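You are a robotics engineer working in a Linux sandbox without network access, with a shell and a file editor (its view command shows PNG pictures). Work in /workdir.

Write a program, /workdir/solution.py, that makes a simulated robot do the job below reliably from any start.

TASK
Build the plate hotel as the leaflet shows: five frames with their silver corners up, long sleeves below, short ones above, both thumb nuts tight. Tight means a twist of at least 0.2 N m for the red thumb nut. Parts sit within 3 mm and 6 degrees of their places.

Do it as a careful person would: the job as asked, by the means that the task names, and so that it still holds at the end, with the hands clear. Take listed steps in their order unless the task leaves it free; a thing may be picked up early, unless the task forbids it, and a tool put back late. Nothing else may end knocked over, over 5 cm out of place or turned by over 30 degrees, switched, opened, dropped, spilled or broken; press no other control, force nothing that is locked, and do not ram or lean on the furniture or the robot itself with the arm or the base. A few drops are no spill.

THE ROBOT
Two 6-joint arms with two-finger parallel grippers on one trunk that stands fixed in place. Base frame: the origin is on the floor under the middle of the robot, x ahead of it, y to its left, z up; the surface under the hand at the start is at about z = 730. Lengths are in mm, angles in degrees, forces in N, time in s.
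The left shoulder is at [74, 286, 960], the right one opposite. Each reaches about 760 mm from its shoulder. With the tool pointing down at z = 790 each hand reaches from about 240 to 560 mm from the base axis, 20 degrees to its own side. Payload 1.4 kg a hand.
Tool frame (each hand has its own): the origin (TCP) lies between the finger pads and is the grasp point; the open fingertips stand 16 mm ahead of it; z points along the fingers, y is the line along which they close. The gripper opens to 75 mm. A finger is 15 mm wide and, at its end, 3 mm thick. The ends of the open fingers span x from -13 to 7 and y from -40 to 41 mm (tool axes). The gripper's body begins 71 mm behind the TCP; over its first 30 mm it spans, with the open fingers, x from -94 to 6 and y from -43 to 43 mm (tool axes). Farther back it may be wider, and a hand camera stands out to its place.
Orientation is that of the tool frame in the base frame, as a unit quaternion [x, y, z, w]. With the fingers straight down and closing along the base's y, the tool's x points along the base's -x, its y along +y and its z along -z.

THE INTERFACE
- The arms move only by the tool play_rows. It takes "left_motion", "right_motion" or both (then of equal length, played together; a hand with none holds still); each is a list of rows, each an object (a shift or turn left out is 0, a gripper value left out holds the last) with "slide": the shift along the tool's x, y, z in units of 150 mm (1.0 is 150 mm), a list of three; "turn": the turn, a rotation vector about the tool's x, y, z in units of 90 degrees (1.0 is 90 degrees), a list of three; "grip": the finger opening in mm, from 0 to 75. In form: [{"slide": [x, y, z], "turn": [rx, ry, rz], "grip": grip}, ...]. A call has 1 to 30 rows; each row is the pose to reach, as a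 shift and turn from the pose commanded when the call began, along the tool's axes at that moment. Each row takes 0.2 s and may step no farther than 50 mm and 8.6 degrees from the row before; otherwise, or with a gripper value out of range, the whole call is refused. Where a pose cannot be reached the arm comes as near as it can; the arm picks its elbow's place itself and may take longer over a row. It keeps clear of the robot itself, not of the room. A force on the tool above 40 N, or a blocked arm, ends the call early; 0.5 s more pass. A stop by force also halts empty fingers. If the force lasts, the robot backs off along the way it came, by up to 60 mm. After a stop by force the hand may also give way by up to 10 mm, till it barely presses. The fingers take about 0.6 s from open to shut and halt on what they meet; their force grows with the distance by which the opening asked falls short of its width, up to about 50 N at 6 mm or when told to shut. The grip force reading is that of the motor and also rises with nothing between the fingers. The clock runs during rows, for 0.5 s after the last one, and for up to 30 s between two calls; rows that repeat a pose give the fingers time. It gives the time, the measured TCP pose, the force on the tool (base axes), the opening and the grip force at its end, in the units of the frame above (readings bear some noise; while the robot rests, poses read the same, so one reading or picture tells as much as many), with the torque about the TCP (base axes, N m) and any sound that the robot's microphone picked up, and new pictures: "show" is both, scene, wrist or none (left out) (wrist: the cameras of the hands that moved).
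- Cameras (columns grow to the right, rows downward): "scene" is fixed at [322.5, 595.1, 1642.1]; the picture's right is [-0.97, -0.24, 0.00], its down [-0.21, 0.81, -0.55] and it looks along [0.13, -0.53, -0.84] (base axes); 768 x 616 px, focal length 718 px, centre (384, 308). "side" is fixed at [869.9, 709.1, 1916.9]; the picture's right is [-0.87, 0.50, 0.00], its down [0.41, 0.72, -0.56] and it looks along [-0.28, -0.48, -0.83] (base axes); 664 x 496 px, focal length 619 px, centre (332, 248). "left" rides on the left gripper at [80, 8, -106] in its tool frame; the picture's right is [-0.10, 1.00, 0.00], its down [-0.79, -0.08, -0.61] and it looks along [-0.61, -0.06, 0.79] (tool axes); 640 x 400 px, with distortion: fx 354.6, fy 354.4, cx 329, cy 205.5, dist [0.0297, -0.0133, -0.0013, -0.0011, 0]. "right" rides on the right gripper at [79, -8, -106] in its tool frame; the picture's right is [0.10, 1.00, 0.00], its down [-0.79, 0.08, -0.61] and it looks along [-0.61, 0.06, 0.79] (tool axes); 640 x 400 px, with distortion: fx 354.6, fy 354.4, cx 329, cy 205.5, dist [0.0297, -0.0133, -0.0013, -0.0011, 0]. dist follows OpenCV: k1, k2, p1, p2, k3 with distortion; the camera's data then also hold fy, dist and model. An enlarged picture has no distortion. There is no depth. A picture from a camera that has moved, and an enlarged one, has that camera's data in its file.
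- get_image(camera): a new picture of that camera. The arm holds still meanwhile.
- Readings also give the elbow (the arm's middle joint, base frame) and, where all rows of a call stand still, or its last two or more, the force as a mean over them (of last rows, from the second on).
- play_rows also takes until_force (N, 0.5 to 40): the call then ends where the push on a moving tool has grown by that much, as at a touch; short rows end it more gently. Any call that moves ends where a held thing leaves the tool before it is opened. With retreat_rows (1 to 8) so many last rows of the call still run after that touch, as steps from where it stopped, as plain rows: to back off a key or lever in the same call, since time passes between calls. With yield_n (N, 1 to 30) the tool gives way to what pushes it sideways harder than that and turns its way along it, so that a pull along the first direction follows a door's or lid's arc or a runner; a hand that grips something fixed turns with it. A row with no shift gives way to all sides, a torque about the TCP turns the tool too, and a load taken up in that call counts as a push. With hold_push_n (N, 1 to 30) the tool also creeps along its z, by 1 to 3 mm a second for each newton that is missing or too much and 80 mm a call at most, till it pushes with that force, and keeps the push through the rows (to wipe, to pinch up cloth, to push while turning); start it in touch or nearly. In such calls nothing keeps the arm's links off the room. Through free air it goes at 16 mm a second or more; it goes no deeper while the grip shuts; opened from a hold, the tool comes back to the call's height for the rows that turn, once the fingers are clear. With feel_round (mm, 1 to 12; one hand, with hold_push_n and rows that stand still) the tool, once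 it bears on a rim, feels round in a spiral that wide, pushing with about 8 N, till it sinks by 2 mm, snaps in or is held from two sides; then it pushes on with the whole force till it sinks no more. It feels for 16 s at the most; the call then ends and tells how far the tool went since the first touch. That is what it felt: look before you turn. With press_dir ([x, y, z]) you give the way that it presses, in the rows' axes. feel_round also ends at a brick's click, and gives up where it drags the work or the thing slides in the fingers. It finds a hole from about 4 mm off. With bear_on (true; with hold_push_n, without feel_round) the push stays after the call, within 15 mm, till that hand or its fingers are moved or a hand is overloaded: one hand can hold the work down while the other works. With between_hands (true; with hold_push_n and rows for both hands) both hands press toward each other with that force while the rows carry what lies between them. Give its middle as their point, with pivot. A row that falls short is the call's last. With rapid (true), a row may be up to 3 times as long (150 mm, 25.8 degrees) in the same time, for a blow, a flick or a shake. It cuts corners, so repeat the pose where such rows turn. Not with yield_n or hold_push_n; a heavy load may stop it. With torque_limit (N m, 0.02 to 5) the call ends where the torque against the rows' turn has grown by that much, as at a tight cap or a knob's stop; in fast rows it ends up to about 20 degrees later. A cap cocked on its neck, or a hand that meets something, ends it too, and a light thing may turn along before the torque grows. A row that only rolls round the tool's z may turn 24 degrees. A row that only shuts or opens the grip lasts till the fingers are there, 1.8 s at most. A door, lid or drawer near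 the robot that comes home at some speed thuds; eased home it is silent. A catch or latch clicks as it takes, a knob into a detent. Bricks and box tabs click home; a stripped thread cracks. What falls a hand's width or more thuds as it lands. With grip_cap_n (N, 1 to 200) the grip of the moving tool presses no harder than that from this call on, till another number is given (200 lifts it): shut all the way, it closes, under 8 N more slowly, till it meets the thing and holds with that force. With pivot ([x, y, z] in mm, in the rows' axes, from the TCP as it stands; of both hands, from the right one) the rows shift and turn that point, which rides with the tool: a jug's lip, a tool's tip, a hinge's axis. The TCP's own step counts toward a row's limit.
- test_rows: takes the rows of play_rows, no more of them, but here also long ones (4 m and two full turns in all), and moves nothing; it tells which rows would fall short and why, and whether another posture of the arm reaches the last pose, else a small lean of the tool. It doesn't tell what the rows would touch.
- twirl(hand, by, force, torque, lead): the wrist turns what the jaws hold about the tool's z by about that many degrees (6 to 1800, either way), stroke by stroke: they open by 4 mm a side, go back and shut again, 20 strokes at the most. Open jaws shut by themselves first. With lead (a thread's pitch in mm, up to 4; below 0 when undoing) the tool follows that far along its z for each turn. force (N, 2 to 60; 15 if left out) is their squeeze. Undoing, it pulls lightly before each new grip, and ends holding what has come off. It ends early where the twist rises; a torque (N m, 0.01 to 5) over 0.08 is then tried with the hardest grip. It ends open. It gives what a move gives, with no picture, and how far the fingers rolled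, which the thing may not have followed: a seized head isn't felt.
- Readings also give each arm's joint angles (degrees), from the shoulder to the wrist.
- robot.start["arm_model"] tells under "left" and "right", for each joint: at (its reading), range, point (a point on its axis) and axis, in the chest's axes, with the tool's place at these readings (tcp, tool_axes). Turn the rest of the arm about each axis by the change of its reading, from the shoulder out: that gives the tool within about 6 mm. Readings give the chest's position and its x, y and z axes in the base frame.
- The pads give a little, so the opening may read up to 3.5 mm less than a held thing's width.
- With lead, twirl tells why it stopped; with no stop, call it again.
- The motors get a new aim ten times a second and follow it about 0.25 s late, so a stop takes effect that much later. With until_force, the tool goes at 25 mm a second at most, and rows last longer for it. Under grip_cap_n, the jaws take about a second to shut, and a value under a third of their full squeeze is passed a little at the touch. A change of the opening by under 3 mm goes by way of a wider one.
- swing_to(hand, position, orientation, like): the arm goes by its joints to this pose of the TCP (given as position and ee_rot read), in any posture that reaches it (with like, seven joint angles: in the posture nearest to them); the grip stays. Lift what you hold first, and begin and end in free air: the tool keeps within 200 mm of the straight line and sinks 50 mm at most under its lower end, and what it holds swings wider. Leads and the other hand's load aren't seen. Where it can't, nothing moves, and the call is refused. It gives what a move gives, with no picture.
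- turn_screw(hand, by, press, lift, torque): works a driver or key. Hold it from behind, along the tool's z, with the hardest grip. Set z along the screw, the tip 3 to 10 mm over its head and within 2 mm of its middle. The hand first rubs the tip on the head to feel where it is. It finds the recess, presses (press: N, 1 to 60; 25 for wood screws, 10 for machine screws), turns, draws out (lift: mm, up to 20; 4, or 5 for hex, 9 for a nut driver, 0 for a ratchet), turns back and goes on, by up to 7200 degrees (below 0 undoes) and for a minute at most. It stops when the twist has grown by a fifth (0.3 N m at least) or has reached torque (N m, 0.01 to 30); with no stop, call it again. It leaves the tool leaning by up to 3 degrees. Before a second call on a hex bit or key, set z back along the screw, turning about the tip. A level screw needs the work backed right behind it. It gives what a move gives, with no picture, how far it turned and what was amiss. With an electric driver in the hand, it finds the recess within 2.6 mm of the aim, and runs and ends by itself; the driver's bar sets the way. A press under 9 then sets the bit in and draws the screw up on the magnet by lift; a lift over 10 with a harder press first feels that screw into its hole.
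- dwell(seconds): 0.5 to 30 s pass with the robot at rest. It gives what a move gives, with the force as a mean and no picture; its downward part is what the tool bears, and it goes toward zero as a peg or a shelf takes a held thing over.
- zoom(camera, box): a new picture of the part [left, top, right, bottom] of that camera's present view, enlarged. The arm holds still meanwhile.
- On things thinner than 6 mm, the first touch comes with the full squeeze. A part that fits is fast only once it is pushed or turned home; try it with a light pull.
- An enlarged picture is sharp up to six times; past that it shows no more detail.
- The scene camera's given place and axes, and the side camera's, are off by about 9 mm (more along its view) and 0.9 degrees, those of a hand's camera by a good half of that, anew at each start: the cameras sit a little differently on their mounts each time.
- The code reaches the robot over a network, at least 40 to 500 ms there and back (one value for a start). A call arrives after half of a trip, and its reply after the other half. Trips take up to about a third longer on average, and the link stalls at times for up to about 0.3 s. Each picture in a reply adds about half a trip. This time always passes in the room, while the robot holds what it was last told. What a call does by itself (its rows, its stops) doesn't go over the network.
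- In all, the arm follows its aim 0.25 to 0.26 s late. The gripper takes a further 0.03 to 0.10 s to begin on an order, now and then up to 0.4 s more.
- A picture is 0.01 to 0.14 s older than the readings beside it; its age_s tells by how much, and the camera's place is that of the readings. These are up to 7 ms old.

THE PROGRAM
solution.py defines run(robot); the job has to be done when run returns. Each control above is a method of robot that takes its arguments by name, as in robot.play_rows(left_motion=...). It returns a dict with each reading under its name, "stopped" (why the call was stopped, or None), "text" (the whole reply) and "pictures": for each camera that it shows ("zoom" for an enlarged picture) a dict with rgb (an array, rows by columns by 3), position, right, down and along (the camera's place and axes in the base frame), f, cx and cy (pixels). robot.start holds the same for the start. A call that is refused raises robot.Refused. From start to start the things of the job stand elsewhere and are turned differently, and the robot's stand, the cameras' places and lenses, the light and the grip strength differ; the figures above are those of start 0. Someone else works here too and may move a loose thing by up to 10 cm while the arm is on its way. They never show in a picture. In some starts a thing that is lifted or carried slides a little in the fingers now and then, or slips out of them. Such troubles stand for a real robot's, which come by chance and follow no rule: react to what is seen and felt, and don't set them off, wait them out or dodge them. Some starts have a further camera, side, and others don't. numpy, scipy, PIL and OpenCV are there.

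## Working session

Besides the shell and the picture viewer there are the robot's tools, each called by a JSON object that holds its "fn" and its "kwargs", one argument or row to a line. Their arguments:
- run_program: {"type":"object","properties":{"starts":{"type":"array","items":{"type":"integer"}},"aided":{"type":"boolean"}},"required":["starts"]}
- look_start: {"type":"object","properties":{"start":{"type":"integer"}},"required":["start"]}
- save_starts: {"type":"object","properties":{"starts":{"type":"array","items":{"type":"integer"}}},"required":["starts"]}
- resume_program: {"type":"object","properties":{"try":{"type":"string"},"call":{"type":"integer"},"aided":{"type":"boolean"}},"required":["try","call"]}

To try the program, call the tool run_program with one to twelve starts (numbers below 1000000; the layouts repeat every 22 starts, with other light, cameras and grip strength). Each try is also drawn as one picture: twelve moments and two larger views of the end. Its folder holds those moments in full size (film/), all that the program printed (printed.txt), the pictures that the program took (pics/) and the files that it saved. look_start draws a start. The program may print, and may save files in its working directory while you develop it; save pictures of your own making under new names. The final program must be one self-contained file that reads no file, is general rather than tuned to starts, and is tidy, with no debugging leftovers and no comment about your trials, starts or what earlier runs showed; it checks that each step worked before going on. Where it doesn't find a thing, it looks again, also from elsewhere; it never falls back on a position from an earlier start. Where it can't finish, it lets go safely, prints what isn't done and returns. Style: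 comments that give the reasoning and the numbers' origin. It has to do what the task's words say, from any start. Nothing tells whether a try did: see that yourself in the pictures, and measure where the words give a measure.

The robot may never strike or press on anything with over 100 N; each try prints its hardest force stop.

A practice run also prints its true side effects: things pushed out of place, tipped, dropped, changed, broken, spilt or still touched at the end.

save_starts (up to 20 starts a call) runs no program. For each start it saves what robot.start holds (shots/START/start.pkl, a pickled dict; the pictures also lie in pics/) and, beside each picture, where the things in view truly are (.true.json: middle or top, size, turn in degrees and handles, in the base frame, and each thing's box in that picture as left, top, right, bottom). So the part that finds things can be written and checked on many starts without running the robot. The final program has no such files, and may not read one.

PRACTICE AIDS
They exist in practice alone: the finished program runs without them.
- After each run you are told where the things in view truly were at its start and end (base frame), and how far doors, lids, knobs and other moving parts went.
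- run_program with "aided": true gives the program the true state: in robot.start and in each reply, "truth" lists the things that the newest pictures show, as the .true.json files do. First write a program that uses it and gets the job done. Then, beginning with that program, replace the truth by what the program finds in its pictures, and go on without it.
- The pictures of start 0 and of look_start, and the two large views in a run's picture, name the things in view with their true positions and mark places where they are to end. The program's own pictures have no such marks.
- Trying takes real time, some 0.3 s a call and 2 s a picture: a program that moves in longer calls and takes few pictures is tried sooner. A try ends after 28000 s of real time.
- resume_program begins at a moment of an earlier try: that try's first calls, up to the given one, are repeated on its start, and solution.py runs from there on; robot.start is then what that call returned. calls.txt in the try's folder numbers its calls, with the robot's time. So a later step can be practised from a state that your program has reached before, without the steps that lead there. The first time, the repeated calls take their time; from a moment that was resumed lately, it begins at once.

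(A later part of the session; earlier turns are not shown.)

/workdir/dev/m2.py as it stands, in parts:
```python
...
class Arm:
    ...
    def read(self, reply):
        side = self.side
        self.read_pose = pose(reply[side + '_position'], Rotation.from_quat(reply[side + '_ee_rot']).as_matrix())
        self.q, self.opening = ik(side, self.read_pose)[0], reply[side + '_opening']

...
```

```bash
cd /workdir && cat dev/m7.py
```

```text
# ---------------------------------------------------------------- the job

# The leaflet's order, from the base up.
ORDER = ['frame', 'long', 'long'] * 2 + ['frame', 'short', 'short'] * 2 + ['frame', 'nut', 'nut']
NAMES = {'plate': 'peg plate', 'base': 'base', 'frame': 'frame', 'long': 'long sleeve', 'short': 'short sleeve', 'nut': 'thumb nut'}
# In kg, from how far the arms sag under them.
MASS = {'frame': .25, 'long': .02, 'short': .01, 'nut': .01}
# The force in N with which each hand has to pull for the base to slide, from how far the arms lag.
DRAG = 4.5
# The rods' pitch in mm, and how high a nut's foot is when its thread first bites; both were measured on the kit.
THREAD, BITE = 1.25, ROD_TOP - 5
# The twist in N m at which a nut counts as tight: the 0.2 that is asked for, and the reading's noise on top.
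TIGHT = .28
# So many steps may pass without a part being fitted; a mishap counts four.
PATIENCE = 32
# Pad place, azimuth and tilt for the left hand: out of the other's way, and places to look over the table from.
PARKED = (320, 320, 1070), 0, 20
LOOKOUTS = [((400, 250, 900), 10, 5), ((420, 200, 1010), -35, 10), ((380, 330, 860), 25, 15), ((280, 170, 980), -60, -5),
            ((500, 300, 960), 0, 15), ((300, 380, 930), 50, -10), ((560, 200, 930), -60, 25), ((290, 200, 880), -85, 5)]


class Job(Rig):
    def __init__(self, robot):
        super().__init__(robot)
        if hasattr(self, 'tight'): return  # DEV
        self.tight, self.hold, self.searched, self.turns = set(), None, False, list(SIGN)

    # -- looking

    def survey(self, camera, view=None):
        view = view or self.look(camera)
        if camera in SIGN and self.world.held(camera) is None:
            self.world.see_fingers(view)
        seen = self.world.survey(view)
        show(self, view)  # DEV
        return seen

    def posture(self, side, place):
        (x, y, z), azimuth, tilt = place
        return ik(side, tool([x, y * SIGN[side], z], azimuth * SIGN[side] * DEG, tilt * DEG))[0]

    def park(self, *sides):
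        for side in sides:
            self.travel(side, self.posture(side, PARKED))

    def look_from(self, side, place):
        q = self.posture(side, place)
        if self.world.clearance(balls(side, q[None], 75), arm=OTHER[side])[0] > 25:
            self.travel(side, q, grip=75)
            self.survey(side)

    def get_ready(self):
        """Find the parts.  Seeing the same ones from several postures also shows how each arm's readings err."""
        world = self.world
        if world.parts: return resumed(self)  # DEV
        for side in SIGN:
            world.see_fingers(self.views[side])
        for camera in sorted(self.views, key=lambda name: name in SIGN):
            world.survey(self.views[camera])
            show(self, self.views[camera])  # DEV
        self.park(*SIGN)
        for side in SIGN:
            for place in LOOKOUTS[:4]:
                self.look_from(side, place)
            self.park(side)
        for camera in self.views:
            self.survey(camera)

    def inspect(self, camera, points):
        """A close picture, from a hand, of some points at the hotel."""
        world = self.world
        self.travel(camera, world.viewpoint(camera, points, world.joints(OTHER[camera])), grip=75)
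        world.loosen(world.base(), 1, 0, .5)
        view = self.look(camera)
        world.see(view, world.base())
        return view

    def find_on_rod(self, part, side, foot):
        """Look for a part on a side's rod with its foot about so high.  Gives the height found, or None and loses it."""
        world = self.world
        world.put(part, world.seat(part.kind, side, foot), (.4, 1.5, .2, .3), world.base())
        for camera in (OTHER[side], side):
            view = self.inspect(camera, apply(world.where(part), part.shape.marks))
            before = world.x.copy(), world.P.copy()
            seen, height = world.see(view, part, .55).taken, world.where(part)[2, 3] - TABLE
            show(self, view, 'confirm')  # DEV
            say('  found at', height, foot, seen)  # DEV
            # The bare base looks much like a frame that lies 7 mm or more too low.
            if seen and abs(height - foot) < 4.5:
                return height
            world.x, world.P = before
            world.distrust(camera)
        world.lose(part)
        return None

    def find_on_tip(self, part, side):
        """Look for a part that has come to rest on a side's rod tip.  It counts as loose, to be fetched off.

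        A frame may also hang with one hole on its rod, where that jams: 5 to 10 degrees down."""
        world = self.world
        perch = lambda lean: world.seat(part.kind, side, ROD_TOP - 2 - SPAN * abs(lean)) @ pose(R=about(1, lean))
        for camera in (OTHER[side], side):
            view = self.inspect(camera, apply(perch(0), part.shape.marks))
            for lean in (0, -4, 4, -8, 8):
                world.put(part, perch(lean * DEG * (part.kind == 'frame')), (3, 2.5, 1.5, 2))
                if world.see(view, part, .7).taken:
                    show(self, view, 'tip')  # DEV
                    say('  perched', untwist(inv(perch(0)) @ world.where(part)))  # DEV
                    return
            show(self, view, 'tip')  # DEV
            world.forget(part)

    def search(self, kind):
        """Look for what is missing: at the rods, where a part may have slipped on, then all over the table."""
        world = self.world
        if kind in world.fallen:
            # What made the part fall may have pushed the base, too.
            world.base().votes = 1
            for side in SIGN:
                self.look_from(side, LOOKOUTS[1])
            for side in world.due()[:1 if kind == 'frame' else 2]:
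                if kind in world.missing():
                    self.find_on_rod(Part(kind), side, BITE if kind == 'nut' else world.top(side))
                if kind in world.missing():
                    self.find_on_tip(Part(kind), side)
        for place, side in product(LOOKOUTS, SIGN):
            if world.missing():
                self.look_from(side, place)
            for camera in set(self.views) - set(SIGN) if world.missing() else ():
                self.survey(camera)
        self.searched = True

    # -- taking and setting down

    def pinch(self, hold):
        """Shut a hand on a part, after a last look from just above.  Gives the tool pose that it was to have."""
        world, part, side, grasp, self.hold = self.world, hold.part, hold.side, hold.grasp, hold
        say('take', part.kind, side, hold.stance[:3, 3], 'cost', hold.cost, 'tilt', np.arccos(-(hold.stance @ grasp.coming)[2, 2]) / DEG, 'width', grasp.width, 'pitch', pitch_of(hold.stance), grasp.use, grasp.opening)  # DEV
        self.park(OTHER[side])
        self.travel(side, ik(side, shifted(hold.pose, HOVER * UP))[0], grip=grasp.opening)
        world.loosen(part, 3, .3, 3, .3)
        view = self.look(side)
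        if part not in self.survey(side, view):
            world.disbelieve(part)
            raise Mishap('the %s is not where it was' % NAMES[part.kind])
        if part.kind in ('frame', 'nut') and world.turned_over(view, part):
            raise Mishap('the %s lies the other way up' % NAMES[part.kind])
        stance = min(world.stances(part, side), key=lambda T: norm(norm((T - hold.stance)[:3, :3])))
        if norm(stance[:3, 3] - hold.stance[:3, 3]) > 12 or abs(stance - hold.stance)[:3, :3].max() > .2:
            raise Mishap('the %s has been moved' % NAMES[part.kind])
        hold.stance, T = stance, stance @ grasp.coming
        hold.pose = T
        self.go(side, shifted(T, 9 * UP), 20)
        self.go(side, T, 5)
        # A finger that touches a standing sleeve 4 mm before the other would tip it over; a frame just slides.
        weights = np.diag([.4, .4, .75] if part.kind == 'frame' else [.6, .85, .7]) @ about(2, -yaw_of(T))
        if self.trim(side, T, [PAD], 1.2, 4, weights) > 3.5:
            raise Mishap('the fingers do not get round the %s' % NAMES[part.kind])
        # To tow a frame, the pads needn't lie flat on it.
        if not (self.shut([side], grasp.width) or grasp.use == 'tow' and self.arms[side].opening > 12):
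            say('  shut', self.arms[side].opening)  # DEV
            part.votes = 1
            raise Mishap('the fingers missed the %s' % NAMES[part.kind])
        say('  shut', self.arms[side].opening, self.reply[side + '_gripper_force'])  # DEV
        return T

    def take(self, hold):
        """Pick a part up, and measure how it sits in the hand."""
        world, part, side, grasp, T = self.world, hold.part, hold.side, hold.grasp, self.pinch(hold)
        # The fingers centre the part between them; along their pads it stays where it stood.
        off = (apply(inv(world.where(side)), apply(T, PAD)) - PAD) * [1, 0, 1]
        world.put(part, world.where(side) @ pose(off) @ inv(grasp.held), self.unsure(part, 1), side)
        self.arms[side].load = MASS[part.kind] * GRAVITY, part.rest[:3, 3]
        self.go(side, shifted(T, 15 * UP), 8)
        self.rise(side, HOVER - 15, 20)
        self.check_hold(side, grasp.width)

    def tow(self, hold):
        """Slide a frame nearer that lies too far off to be lifted."""
        T, shift = self.pinch(hold), self.world.towing(hold)
        say('tow', shift)  # DEV
        self.go(hold.side, shifted(T, shift + UP), 8, free=False)
        self.grip([hold.side], hold.grasp.opening)
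        self.world.put(hold.part, shifted(hold.stance, shift), (8, .1, 8, .05))
        self.rise(hold.side, HOVER, 18)
        self.survey(hold.side)

    @staticmethod
    def unsure(part, times):
        """Doubt about a held part's pose.  A frame is held by one end, so a small turn moves its middle."""
        return np.array([2.5, 2.5, 1.5, 2] if part.kind == 'frame' else [1.2, 1.2, 2, 2]) * times

    def check_hold(self, side, width):
        """Look at a held part.  It may have slid, so the search is wider than the doubt about it."""
        world, part = self.world, self.world.held(side)
        view = self.look(side)
        world.loosen(part, *self.unsure(part, .5))
        if self.grips(side, width) and not world.see(view, part).taken:
            world.loosen(part, *self.unsure(part, 3))
            if not world.see(view, part).taken:
                show(self, view)  # DEV
                raise Mishap('the %s is not seen in the hand' % NAMES[part.kind])
        show(self, view)  # DEV
        if not self.grips(side, width):
            raise Mishap('the %s has slipped out' % NAMES[part.kind])
        return view

    def placing(self, side, T):
        """The tool pose that has the held part at T."""
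        return T @ inv(self.world.where(self.world.held(side))) @ self.world.where(side)

    def let_go(self, side, opening, T, doubt, holder=None):
        part = self.world.held(side)
        self.arms[side].load = NO_LOAD
        self.grip([side], opening)
        self.world.put(part, T, doubt, holder)

    def set_down(self, side, T, opening):
        """Put the held part at T.  If it is among the rods it first goes straight up, over their tips."""
        world = self.world
        skin = spread(world.held(side).shape.skin, world.where(world.held(side))[None])
        low = TABLE + ROD_TOP + 15 - skin[..., 2].min()
        if low > 0 and gap(skin, TOWER, world.where(world.base()))[0] < 1:
            self.rise(side, low, 12)
        self.travel(side, ik(side, self.placing(side, shifted(T, HOVER * UP)))[0])
        self.go(side, self.placing(side, shifted(T, 7 * UP)), 18)
        self.go(side, self.placing(side, shifted(T, -1.5 * UP)), 3, free=False)
        self.let_go(side, opening, T, (4, .3, 4, .3))
        self.rise(side, HOVER, 18)
        self.survey(side)

    def fetch(self, part, sides, keep):
        """Put a part where it is out of the way and easy to take; what hinders that goes first."""
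        world = self.world
        for _ in range(3):
            holds = world.fetching(part)
            if not holds or not holds[0].blockers:
                break
            part, sides, keep = holds[0].blockers[0], SIGN, keep + [(Cloud(holds[0].cloud), np.eye(4))]
        if holds and holds[0].grasp.use == 'tow' and not holds[0].blockers:
            return self.tow(holds[0])
        holds = [hold for hold in holds if hold.grasp.use != 'tow']
        # A nut that has fallen over is first stood up, by quarter turns, for whichever hand.
        sides = SIGN if part.kind == 'nut' and world.where(part)[2, 2] < .7 else sides
        for pitch in (0, 90, 270):
            tried = set()
            for hold in holds:
                if not hold.blockers and hold.can_rest(pitch) and (hold.side, hold.grasp) not in tried and len(tried) < 8:
                    tried.add((hold.side, hold.grasp))
                    T = world.spot(hold, pitch, sides, keep)
                    if T is not None:
                        say('fetch to', T[:3, 3], yaw_of(T) / DEG, pitch)  # DEV
                        self.take(hold)
                        hold.stance = T
                        return self.set_down(hold.side, T, hold.grasp.opening)
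        # It may have been seen wrongly, so it is looked for anew; or the base may leave more room elsewhere.
        world.forget(part)
        world.failed_sites.append(world.site)
        raise Mishap('a %s cannot be fetched' % NAMES[part.kind])

    def drag(self, way, hauls):
        """Slide the base to its working place by its rods.  At over 2 kg it is too heavy to lift at full reach."""
        world, base = self.world, self.world.base()
        say('drag', way[0, :3, 3], yaw_of(way[0]) / DEG, way[-1, :3, 3], yaw_of(way[-1]) / DEG, [(h.pad, round(h.tilt / DEG), round(h.aside / DEG)) for h in hauls])  # DEV
        for haul in hauls:
            self.travel(haul.side, ik(haul.side, haul.poses(way[0], 45))[0], grip=40)
            world.loosen(base, 2, 0, 1)
            self.survey(haul.side)
        now = world.where(world.base())
        if abs(now - way[0])[:3, 3].max() > 8 or abs(wrap(yaw_of(now) - yaw_of(way[0]))) > .1:
            raise Mishap('the base has been moved')
        self.together({haul.side: haul.poses(now[None]) for haul in hauls}, 12)
        if not self.shut(SIGN, 2 * ROD_RADIUS, 30):
            raise Mishap('the fingers missed a rod')
        # The arms are soft, so each is led by the force that its rod takes, and each leg starts from where they got to.
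        for goal in way[[2, 4, 6, 8, 8]]:
            turn = wrap(yaw_of(goal) - yaw_of(now))
            moves = [((goal - now) @ haul.pad)[:3] for haul in hauls]
            if norm(moves).max() > 7:
                for haul, move in zip(hauls, moves):
                    self.arms[haul.side].load = -DRAG * move / norm(moves).max(), PAD
                self.together({haul.side: haul.poses(sweep(now, goal, turn)[1:]) for haul in hauls}, 9, free=False)
                a, b = (apply(world.where(haul.side), PALM) for haul in sorted(hauls, key=lambda haul: haul.pad[0]))
< truncated lines 286-322 >
...return seen and any(landmarks)

    def drop_on(self, side, holes, tips):
        """Lower the held part so that its holes take the rods' tips.  Tells whether they did."""
        world, part = self.world, self.world.held(side)
        off = lambda: apply(world.where(part), holes) - tips
        # A part that has missed stops on a tip, or 3 mm lower on the thread's shoulder.  A nut drops only 5 mm in all.
        wanted, enough = (4, 2.7) if part.kind == 'nut' else (6.5, 6)
        self.sink(side, off()[:, 2].max() + (7 if part.kind == 'nut' else 11))
        for hole in np.resize(holes, (2 * len(holes), 3)):
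            say('   sank', off().ravel(), self.arms[side].lag() / DEG)  # DEV
            if off()[:, 2].max() > -wanted and norm(off()[:, :2]).max() < 5:
                self.jiggle(side, apply(inv(world.where(side)) @ world.where(part), hole))
        say('  sunk', off().ravel(), self.arms[side].lag() / DEG)  # DEV
        return off()[:, 2].max() < -enough and norm(off()[:, :2]).max() < 7

    def thread(self, side, grasp):
        """Put the held part on its rod, or a frame on both, and follow it down as far as the hand can."""
        world, part, other = self.world, self.world.held(side), OTHER[side]
        kind, holes = part.kind, np.array([(SPAN, 0, 0), (-SPAN, 0, 0)] if part.kind == 'frame' else [(0., 0, 0)])
        held = lambda: inv(world.where(part)) @ world.where(side)
        cost, azimuth = world.threading(kind, side, held(), grasp.width)
        if cost == np.inf:
            raise Mishap('the %s sits badly in the hand' % NAMES[kind])
        at = lambda foot: world.seat(kind, side, foot, azimuth) @ held()
        tips = lambda: apply(world.seat(kind, side, ROD_TOP, azimuth), holes)
        points = np.concatenate([tips() + h * UP for h in (-30, -10, 8)] + [
            apply(world.seat(kind, side, ROD_TOP + 7, azimuth), part.shape.marks)])

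        def lined_up():
            """Measure and trim in turn.  The chamfers catch a rod from 2.5 mm off; half of that is left for the measuring."""
            for _ in range(4):
                if not self.measure_at_rod(side, grasp.width, points):
                    return False
                before = apply(world.where(part), holes)
                left = self.trim(side, at(ROD_TOP + 7), apply(inv(held()), holes), .8, 4, np.diag([1, 1, .2]))
                say('  left', left, 'moved', norm(apply(world.where(part), holes) - before).max())  # DEV
                if left < 1.3 and norm(apply(world.where(part), holes) - before).max() < 6:
                    break
            return left < 2.5

        self.travel(side, ik(side, at(ROD_TOP + 24))[0])
        for _ in range(4):
            self.travel(other, world.viewpoint(other, points, ik(side, at(ROD_TOP + 7))[0]), grip=75)
            self.go(side, at(ROD_TOP + 8), 8)
            if lined_up() and self.drop_on(side, holes, tips()):
                break
            self.rise(side, 18 + (tips() - apply(world.where(part), holes))[:, 2].max(), 8)
            self.take_charge(side)
            world.distrust(other)
        else:
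            raise Mishap('the %s does not go on its rod' % NAMES[kind])
        opening, grip, seat = grasp.width + 14, held(), world.top(side)
        if kind == 'nut':
            # A first turn, with a light push, starts the thread, so that the nut can't wobble when it is let go.
            turned = np.clip(world.stroke(side, grip)[1], azimuth - 60 * DEG, azimuth)
            self.park(other)
            self.shut([side], grasp.width, 20)
            self.turn(side, grip, BITE - 2, azimuth, turned, free=False)
            self.let_go(side, opening, world.seat(kind, side, BITE), (.4, 1.5, .2, .3), world.base())
            self.turn(side, grip, BITE, turned, azimuth)
            return self.rise(side, 25, 15)
        foot = world.depth(side, grip, kind, azimuth, opening)
        self.go(side, at(foot), 12, free=False)
        say('  down to', foot, 'seat', seat, world.where(part)[2, 3] - TABLE, self.arms[side].strain() / DEG)  # DEV
        self.let_go(side, opening, world.seat(kind, side, seat), (.4, .3, .2, .3), world.base())
        self.go(side, world.seat(kind, side, ROD_TOP + 12, azimuth) @ grip, 20, free=False)
        if self.find_on_rod(part, side, seat) is None:
            raise Mishap('the %s is not seen on its seat' % NAMES[kind])

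    # -- the nuts

    def turn(self, side, held, foot, a, b, **options):
        """Swing a hand round its rod from one azimuth to another, as if it held a nut with its foot so high."""
        path = ik(side, self.world.seat('nut', side, foot, np.linspace(a, b, 25)) @ held)[0]
        self.follow({side: paced(side, path, 30.)}, **options)

    def screw(self, nut, side):
        """Turn a nut down stroke by stroke, till the twist on it is high enough.

        twirl would need the tool upright over the rod, which is out of reach."""
        world, seat, width = self.world, self.world.top(side) - nut.shape.height, 2 * nut.shape.radius
        # A steeper hand grips the nut better, a flatter one has longer strokes.
        held = max((holding((3, 0, 14.5), 0, tilt * DEG) for tilt in (22, 30, 38, 46, 52)),
                   key=lambda held: np.ptp(world.stroke(side, held)) - 1.6 * np.arccos(-held[2, 2]))
        first, last = world.stroke(side, held)
        if first - last < 30 * DEG:
            raise Mishap('the %s hand has no room to turn its nut' % side)
        here = middle = (first + last) / 2
        foot = max(world.where(nut)[2, 3] - TABLE, seat)
        say('screw', side, first / DEG, last / DEG, foot, np.arccos(-held[2, 2]) / DEG)  # DEV
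        hover = lambda: self.travel(side, ik(side, world.seat('nut', side, foot + 28, middle) @ held)[0], grip=width + 15)
        self.park(OTHER[side])
        hover()
        world.loosen(world.base(), 1, 0, .5)
        view = self.look(side)
        self.survey(side, view)
        if not world.see(view, nut).taken:
            if self.find_on_rod(nut, side, foot) is None:
                raise Mishap('the thumb nut is not on its rod')
            self.park(OTHER[side])
            hover()
        show(self, view, 'nut')  # DEV
        foot = max(world.where(nut)[2, 3] - TABLE, seat)
        self.go(side, world.seat('nut', side, foot, middle) @ held, 10)

        def swing(azimuth, **options):
            nonlocal here
            self.turn(side, held, foot, here, azimuth, **options)
            here = azimuth
            return self.reply[side + '_wrist_torque'][2]

        def stroke(azimuths, squeeze, limit):
            """Grip, turn piece by piece till the twist passes the limit, and let go.  Gives the twist and whether the pads slid."""
            nonlocal foot
            swing(azimuths[0])
            goal = world.seat('nut', side, foot, here) @ held
            say('  pad off', apply(held @ inv(goal) @ world.where(side), PAD) - apply(held, PAD), 'room', ik(side, goal)[1])  # DEV
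            if norm(apply(world.where(side), PAD) - apply(goal, PAD)) > 4:
                self.go(side, goal, 5)
            if not self.shut([side], width, squeeze):
                raise Mishap('the fingers missed the thumb nut')
            axis = lambda: (world.where(side) @ inv(held))[:2, 3]
            gripped = axis()
            for azimuth in azimuths[1:]:
                twist = swing(azimuth, free=False) - zero
                # Pads that slide round a fast nut roll the hand aside, and off the nut after some 10 mm.
                slid = norm(axis() - gripped) > 5.5
                say('  turned', foot, azimuth / DEG, self.arms[side].opening, self.reply[side + '_gripper_force'], axis() - gripped, untwist(inv(world.seat('nut', side, foot, here)) @ world.where(side) @ inv(held))[:3], 'twist', twist, zero, nut_truth(self, side) if len(azimuths) > 2 else '')  # DEV
                if twist > limit or slid:
                    break
            # The pads give and creep, so the nut follows only nine tenths of a stroke.
            foot = max(foot - .9 * THREAD * (azimuths[0] - here) / (2 * np.pi), seat)
            world.put(nut, world.seat('nut', side, foot), (.3, 1, 0, .3), world.base())
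            self.grip([side], width + 15)
            return twist, slid

        # The twist grows by 0.007 N m a degree once the nut is down, so it is read every 30 degrees, or every 10 near the end.
        long, short = np.linspace(first, last, 2 + int((first - last) / (30.1 * DEG))), middle + np.linspace(15, -15, 4) * DEG
        # The joints' friction shows in the torque that is read, so a stroke with open fingers gives its zero.
        zero = np.mean([swing(azimuth) for azimuth in short][1:])
        # Long strokes with a light grip run the nut down, short firm ones tighten it.
        # The pads slip at 0.012 N m for each newton, so the thread can't be stripped.
        resisted, confirmed = False, 0
        for _ in range(12 + int(3 * np.pi * (foot + 1 - seat) / THREAD / (first - last))):
            twist, slid = stroke(short, 40, TIGHT) if resisted else stroke(long, 20, TIGHT / 2)
            confirmed = (confirmed + 1) * (resisted and twist > TIGHT)
            resisted = slid or twist > TIGHT / 2
            if confirmed == 2:
                break
        else:
            raise Mishap('the thumb nut does not get tight')
        swing(middle)
        self.rise(side, 30, 15)
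        found = self.find_on_rod(nut, side, seat)
        if found is None or found > seat + 2.5:
            raise Mishap('the thumb nut is not seen down on the frame')
        self.tight.add(side)

    # -- the whole

    def step(self):
        """Do the next thing: tighten a nut, look for what is missing, make room, move the base, fetch a part or fit one."""
        world, self.hold = self.world, None
        self.survey('scene')
        for arm in self.arms.values():
            # Rows are shifts from the last command, so an error in that would stay; each step starts afresh.
            arm.astray = True
        kind = ORDER[min(len(world.stack()), len(ORDER) - 1)]
        if world.missing() and not self.searched:
            return self.search(kind)
        world.wary = False
        for side in set(SIGN) - self.tight:
            for part in world.threaded(side):
                if part.kind == 'nut':
                    return self.screw(part, side)
        for needed in (*SINGLE, kind):
            if not world.loose(needed):
                raise Mishap('no %s is to be found' % NAMES[needed])
        way, hauls, chores = world.station()
        keep = [(YARD, T) for T in (way[::2] if hauls else way[:1])]
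        if chores:
            return self.fetch(chores[0], SIGN, keep)
        if hauls:
            return self.drag(way, hauls)
        best = {(part, side): world.best_hold(part, side) for part in world.loose(kind) for side in SIGN}
        # Of parts that come in pairs, each arm takes first what the other could not use.
        worth = lambda part, side: (min(best[part, side][0], 200) + norm(world.middle(part) - root(side)) / 50
                                    - (kind != 'frame') * min(best[part, OTHER[side]][0], 200) / 3)
        part, side = min(product(world.loose(kind), world.due()), key=lambda pair: worth(*pair))
        hold = best[part, side][1]
        if hold is None:
            return self.fetch(part, [side], keep)
        if hold.blockers:
            return self.fetch(hold.blockers[0], SIGN, keep + [(Cloud(hold.cloud), np.eye(4))])
        self.take(hold)
        self.thread(side, hold.grasp)

    def recover(self):
        """Get both hands free and empty: a part that is still held goes back to where it was taken."""
        world = self.world
        for side, arm in self.arms.items():
            if world.held(side) and arm.opening < 9:
                world.lose(world.held(side))
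            if not world.held(side):
                arm.load = NO_LOAD
            self.take_charge(side)
            if not world.held(side) and arm.opening < 50:
                self.grip([side], arm.opening + 18)
        for side, arm in self.arms.items():
            if world.held(side):
                self.park(OTHER[side])
                self.set_down(side, self.hold.stance, arm.opening + 18)
        # One arm may be in the other's way, so they take turns at going first.
        self.turns.reverse()
        self.park(*self.turns)

    def attempt(self, action):
        """Whether an action went without a mishap.  Whatever went wrong, the hands are still to be brought clear."""
        try:
            action()
            return True
        except Exception as mishap:
            if not isinstance(mishap, (Mishap, self.robot.Refused)): import traceback; say('CRASH', traceback.format_exc())  # DEV
            print('At %.0f s: %s.' % (self.reply['t'], mishap))
            say('MISHAP', mishap)  # DEV
            self.world.failed_holds += [self.hold] if self.hold and action == self.step else []
            self.searched = False
            return False

    def lower(self, side):
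        """Bring what a hand holds straight down till it rests on something."""
        world = self.world
        part = world.held(side)
        height = apply(world.where(part), part.shape.skin)[:, 2].min() - TABLE
        self.go(side, shifted(world.where(side), -height * UP), 10, free=False, until_force=15)

    def build(self):
        world = self.world
        progress = lambda: len(world.stack()) + len(self.tight)
        fine, patience = self.attempt(self.get_ready), PATIENCE
        while len(self.tight) < 2 and patience > 0:
            keep_state(self, fine)  # DEV
            before = progress()
            fine = self.attempt(self.step if fine else self.recover)
            patience -= 1 if fine else 4
            if progress() > before:
                patience, world.failed_views, world.failed_sites, world.mirages = PATIENCE, [], [], []
        if not self.attempt(self.recover):
            for side in SIGN:
                if world.held(side):
                    self.attempt(lambda: self.lower(side))
                    self.attempt(lambda: self.grip([side], 75))
                    world.lose(world.held(side))
            self.attempt(self.recover)

    def report(self):
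        undone = ['%s (part %d of %d) not fitted' % (NAMES[kind], i + 1, len(ORDER))
                  for i, kind in enumerate(ORDER) if i >= len(self.world.stack())]
        undone += ['%s thumb nut not tight' % side for side in SIGN if side not in self.tight]
        print('Not done: %s.' % '; '.join(undone) if undone else 'The plate hotel is built and both thumb nuts are tight.')


def run(robot):
    job = Job(counted(robot)); hooked(job)  # DEV
    try:  # DEV
        job.build()  # DEV
        job.report()  # DEV
    except SystemExit:  # DEV
        pass  # DEV
    finally:  # DEV
        finish(job)  # DEV
    return  # DEV
    job = Job(robot)
    job.build()
    job.report()
```

```bash
cd /workdir && sed -n 280,304p dev/m6.py; echo -------; sed -n 282,326p dev/m7.py
```

```text
        paths = paths[norm(np.diff(paths, axis=1) * [2, 2, 1.5, 1, 1, .7]).sum(1).argsort()[:2500]]
        for leeway in (0, .4, .8):
            for path in paths:
                if all(shortfall(tuple(path[i]), tuple(path[i + 1])) <= leeway for i in (0, 2, 1)):
                    return path
        return None

    def stances(self, part, side):
        """The poses that a part may be taken to stand at, as it looks alike in all of them."""
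        T, middle = self.where(part), self.middle(part)
        if part.kind == 'frame':
            return T @ pose(R=about(2, np.array([0, np.pi])))
        if abs(T[2, 2]) < .7:
            turn = about(2, np.arctan2(T[1, 2], T[0, 2])) @ about(1, np.pi / 2)
            turns = np.array([turn, turn @ about(2 if part.kind == 'nut' else 0, np.pi)])
        else:
            turns = about(2, bearing(side, middle)[1] + np.arange(-105, 106, 15) * DEG) @ about(1, np.pi * (T[2, 2] < 0))
        # The pads set a part straight that leans a little toward one of them; otherwise the hand has to lean with it.
        x, y, z = (T[:3, 2] @ turns).T
        turns = (turns @ about(1, np.arctan(x / z)))[abs(y) < .25]
        return pose(middle - part.shape.height / 2 * turns[..., 2], turns)

    def holds(self, part):
        """All ways in which a hand can reach a loose part without meeting anything fixed."""
        out = []
-------
                for haul, move in zip(hauls, moves):
                    self.arms[haul.side].load = -DRAG * move / norm(moves).max(), PAD
                self.together({haul.side: haul.poses(sweep(now, goal, turn)[1:]) for haul in hauls}, 9, free=False)
                a, b = (apply(world.where(haul.side), PALM) for haul in sorted(hauls, key=lambda haul: haul.pad[0]))
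                now = flat(*(a + b)[:2] / 2, np.arctan2(*(b - a)[1::-1]))
                world.put(base, now, (5, .1, 3, .05))
                say('  dragged', (goal - now)[:3, 3], wrap(yaw_of(goal) - yaw_of(now)) / DEG, a, b)  # DEV
        for arm in self.arms.values():
            arm.load = NO_LOAD
        self.together({haul.side: haul.poses(now[None]) for haul in hauls}, 9, free=False)
        self.grip(SIGN, 40)
        self.together({haul.side: haul.poses(now[None], 45) for haul in hauls}, 15)
        for side in SIGN:
            self.survey(side)

    # -- threading

    def measure_at_rod(self, side, width, points):
        """Measure the held part against the rods, from its own hand and, across that, from the other.

        Tells whether the other hand's enlarged picture showed the part with a rod, or a nut with the frame under it."""
        world, part, base, other = self.world, self.world.held(side), self.world.base(), OTHER[side]
        served = SIGN if part.kind == 'frame' else [side]
        # A rod is thin and may be mistaken for the gap beside it, so what is stacked right under it goes first.
        cues = [base] + list(dict.fromkeys(p for s in SIGN for p in world.threaded(s)[-1:]))
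        rod = lambda s: world.see_rod(view, base, world.end(s), max(world.top(s), ROD_TOP - 70)).taken
        world.loosen(base, .7, 0, .3)
        view = self.check_hold(side, width)
        for cue in cues:
            world.see(view, cue, .7)
        rod(side)
        show(self, view, 'rod')  # DEV
        view = self.look(other)
        for cue in cues + [part]:
            world.see(view, cue, .7)
        show(self, view, 'obs')  # DEV
        view = self.zoom(other, points, 15)
        seen = world.see(view, part).taken
        landmarks = [world.see(view, cue, .7).taken for cue in cues if part.kind == 'nut'] + [rod(s) for s in served]
        show(self, view, 'zoom')  # DEV
        return seen and any(landmarks)

    def drop_on(self, side, holes, tips):
        """Lower the held part so that its holes take the rods' tips.  Tells whether they did."""
        world, part = self.world, self.world.held(side)
```

```bash
cd /workdir && cat > final.sh <<'EOF'
#!/bin/bash
cd /workdir/dev; cat m0.py m1.py m2.py m3.py m5.py m6.py m4.py m7.py | grep -v '# DEV$' > ${1:-../solution.py}; python3 -m py_compile ${1:-../solution.py}; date
EOF
chmod +x final.sh; touch dev/m0.py; ./final.sh /tmp/final0.py; wc /tmp/final0.py; awk 'length>120' /tmp/final0.py | wc -l; cd dev; for f in m1 m2 m3 m5 m6 m4 m7; do grep -v '# DEV$' $f.py | awk -v f=$f 'length>120 {print f": "$0}'; done; python3 -c "import pyflakes" ; python3 -c "import pycodestyle"; cat ed.py
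```

```text
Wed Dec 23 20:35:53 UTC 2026
  2274  16249 119673 /tmp/final0.py
37
m2:         """Keep track of how far each joint's play is taken up, from -1 to 1, as it goes on to q without turning back."""
m3:         others = [(inv(self.where(p)) @ eye, p.shape.boxes + [[-.7, .7], [-.7, .7], [0, 0]]) for p in self.parts if p is not but]
m5: GROUND = np.stack(np.meshgrid(np.arange(170, 920, CELL), np.arange(-640, 600, CELL), TABLE + 7, indexing='ij'), -1)[:, :, 0]
m5:         """Forget a part that a close look didn't show.  From afar, a nut on a rod passes for one on the table behind it,
m5:         return flat(*self.where(plates[0])[:2, 3], wrap(yaw_of(self.where(plates[0])) + np.pi / 2, np.pi)) if plates else None
m5:         for T in barrel_guesses(view, eye, hidden, kind, self.floor) if small else flat_guesses(view, eye, hidden, kind):
m6:     return np.hstack([own] + [np.dstack([np.linspace(a, b, n, axis=1), np.full((len(q), n), r)]) for a, b, n, r in links])
m6:     row, column = np.nonzero(((cloud[..., :3] + reach > extent.min(0)) & (cloud[..., :3] - reach < extent.max(0))).all(-1))
m6:         spots = [((75.5, 0, 11), 47, a) for a in (-90, 90)] + [((x, 39, 10), 16, a) for x in (-38, 0, 38) for a in (0, 180)]
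m6:         # At the very end of its reach the hand takes a sleeve by its top, at last rolled to keep its camera off the table.
m6:         return [Grasp((0, 0, height), 0, tilt, width, 'thread', abs(tilt - 37) / 2) for tilt in (15, 22, 28, 33, 38, 44, 50, 56)] + [
m6:             Grasp((6, 0, top + 4) if roll else (-2, 0, top), 0, tilt, width, 'fetch', tilt / 2 + roll, roll=roll * SIGN[side])
m6:     return [Grasp((0, 0, 5.5 if pitch == 180 else 11.5), 0, pitch + tilt, width, 'fetch') for tilt in (-38, -35, 0, 30, 52, 55)]
m6:         """The shortest clear way to a posture, by a raised and drawn-in posture near each end; None if there is none."""
m6:             turns = about(2, bearing(side, middle)[1] + np.arange(-105, 106, 15) * DEG) @ about(1, np.pi * (T[2, 2] < 0))
m6:             if hold.side == side and hold.grasp.use == 'thread' and not hold.shut_in and hold.failures < 3 and hold.cost < best[0]:
m6:         grid = np.stack(np.meshgrid(np.arange(220, 700, 20.), np.arange(-480, 481, 20.), TABLE + rise), -1).reshape(-1, 3)
m6:         cost += (FAR - free) + 60 * (free < 14) + np.where((free > 7) & self.on_table(skin[..., :3], 15).all(1), 0, np.inf)
m6:             if len(tried) < 30 and not any(norm((T - old)[:3, 3]) < 25 and norm((T - old)[:3, axis]) < .3 for old in tried):
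m6:         ways = np.array([sweep(start, start, 0)] + [sweep(start, T, turn) for T, turn in turns if abs(turn) < 115 * DEG])
m6:             gaps = TOWER.distance(spread(apply(self.where(part), part.shape.skin), inv(ways.reshape(-1, 4, 4)))[..., :3])
m6:         """Which points a hand's camera has in its picture from each tool pose; it sees 42 by 29 degrees to each side."""
m4:             self.note(self.robot.swing_to(hand=side, position=T[:3, 3].tolist(), like=self.reply[side + '_joint angles'],
m4:         """Press a point of the tool down with 4 N while a side force of 2.5 N circles, to shake a hole down its chamfer.
m4:         That is half of what would tip the base.  The elbow is left to stick; the other joints are led past their friction."""
m4:         self.send({side: [pressing + aside + np.sign(aside) * arm.friction(arm.q) * [1, 0, 0, 1, 1, 1] for aside in asides] + [pressing]})
m7: NAMES = {'plate': 'peg plate', 'base': 'base', 'frame': 'frame', 'long': 'long sleeve', 'short': 'short sleeve', 'nut': 'thumb nut'}
m7: LOOKOUTS = [((400, 250, 900), 10, 5), ((420, 200, 1010), -35, 10), ((380, 330, 860), 25, 15), ((280, 170, 980), -60, -5),
m7:         """Look for a part on a side's rod with its foot about so high.  Gives the height found, or None and loses it."""
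m7:                 if not hold.blockers and hold.can_rest(pitch) and (hold.side, hold.grasp) not in tried and len(tried) < 8:
m7:             """Measure and trim in turn.  The chamfers catch a rod from 2.5 mm off; half of that is left for the measuring."""
m7:         hover = lambda: self.travel(side, ik(side, world.seat('nut', side, foot + 28, middle) @ held)[0], grip=width + 15)
m7:             """Grip, turn piece by piece till the twist passes the limit, and let go.  Gives the twist and whether the pads slid."""
m7:         # The twist grows by 0.007 N m a degree once the nut is down, so it is read every 30 degrees, or every 10 near the end.
m7:         long, short = np.linspace(first, last, 2 + int((first - last) / (30.1 * DEG))), middle + np.linspace(15, -15, 4) * DEG
m7:         """Do the next thing: tighten a nut, look for what is missing, make room, move the base, fetch a part or fit one."""
m7:         print('Not done: %s.' % '; '.join(undone) if undone else 'The plate hotel is built and both thumb nuts are tight.')
def sub(f,*pairs):
    s=open('/workdir/dev/'+f).read()
    for a,b in zip(pairs[::2],pairs[1::2]):
        assert s.count(a)==1,(f,s.count(a),a)
        s=s.replace(a,b)
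    open('/workdir/dev/'+f,'w').write(s)
def between(f,a,b,new):
    s=open('/workdir/dev/'+f).read()
    assert s.count(a)==1,(f,s.count(a),a)
    i=s.index(a);j=s.index(b,i+1) if b else len(s)
    open('/workdir/dev/'+f,'w').write(s[:i]+new+s[j:])Traceback (most recent call last):
  File "<string>", line 1, in <module>
    import pyflakes
ModuleNotFoundError: No module named 'pyflakes'
Traceback (most recent call last):
  File "<string>", line 1, in <module>
    import pycodestyle
ModuleNotFoundError: No module named 'pycodestyle'
```

```bash
cd /workdir && python3 - <<'EOF'
import ast,re,collections
src=open('/tmp/final0.py').read();t=ast.parse(src)
names=collections.Counter()
for n in ast.walk(t):
    if isinstance(n,ast.Name) and isinstance(n.ctx,ast.Load): names[n.id]+=1
    if isinstance(n,ast.Attribute) and isinstance(n.ctx,ast.Load): names[n.attr]+=1
for n in ast.walk(t):
    if isinstance(n,(ast.FunctionDef,ast.ClassDef)) and not names[n.name] and not n.name.startswith('__'): print('unused def',n.name)
    if isinstance(n,ast.Name) and isinstance(n.ctx,ast.Store) and not names[n.id] and n.id!='_': print('unused name',n.id,n.lineno)
    if isinstance(n,ast.Attribute) and isinstance(n.ctx,ast.Store) and not names[n.attr]: print('unused attr',n.attr,n.lineno)
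for f in ast.walk(t):
    if isinstance(f,ast.FunctionDef):
        st={n.id for n in ast.walk(f) if isinstance(n,ast.Name) and isinstance(n.ctx,ast.Store)}|{a.arg for a in f.args.args}
        ld={n.id for n in ast.walk(f) if isinstance(n,ast.Name) and isinstance(n.ctx,ast.Load)}
        if st-ld-{'_','self'}: print('unused in',f.name,st-ld-{'_','self'})
import builtins
defined={n.id for n in ast.walk(t) if isinstance(n,ast.Name) and isinstance(n.ctx,ast.Store)}|{n.name for n in ast.walk(t) if isinstance(n,(ast.FunctionDef,ast.ClassDef))}|{a.arg for a in ast.walk(t) if isinstance(a,ast.arg)}|set(dir(builtins))|{'np','cv2','Rotation','product','lru_cache','contextmanager','mishap'}
print('undefined',{n.id for n in ast.walk(t) if isinstance(n,ast.Name)}-defined)
print('no doc:',[f.name for f in ast.walk(t) if isinstance(f,(ast.FunctionDef,ast.ClassDef)) and not ast.get_docstring(f) and f.name!='__init__' and f.end_lineno-f.lineno>4])
EOF
```

```text
unused def run
unused in outline {'eye'}
unused in __init__ {'resting'}
undefined set()
no doc: ['View', 'Job', 'outline', 'outline', 'bend', 'put', 'view_of', 'survey', 'build']
```

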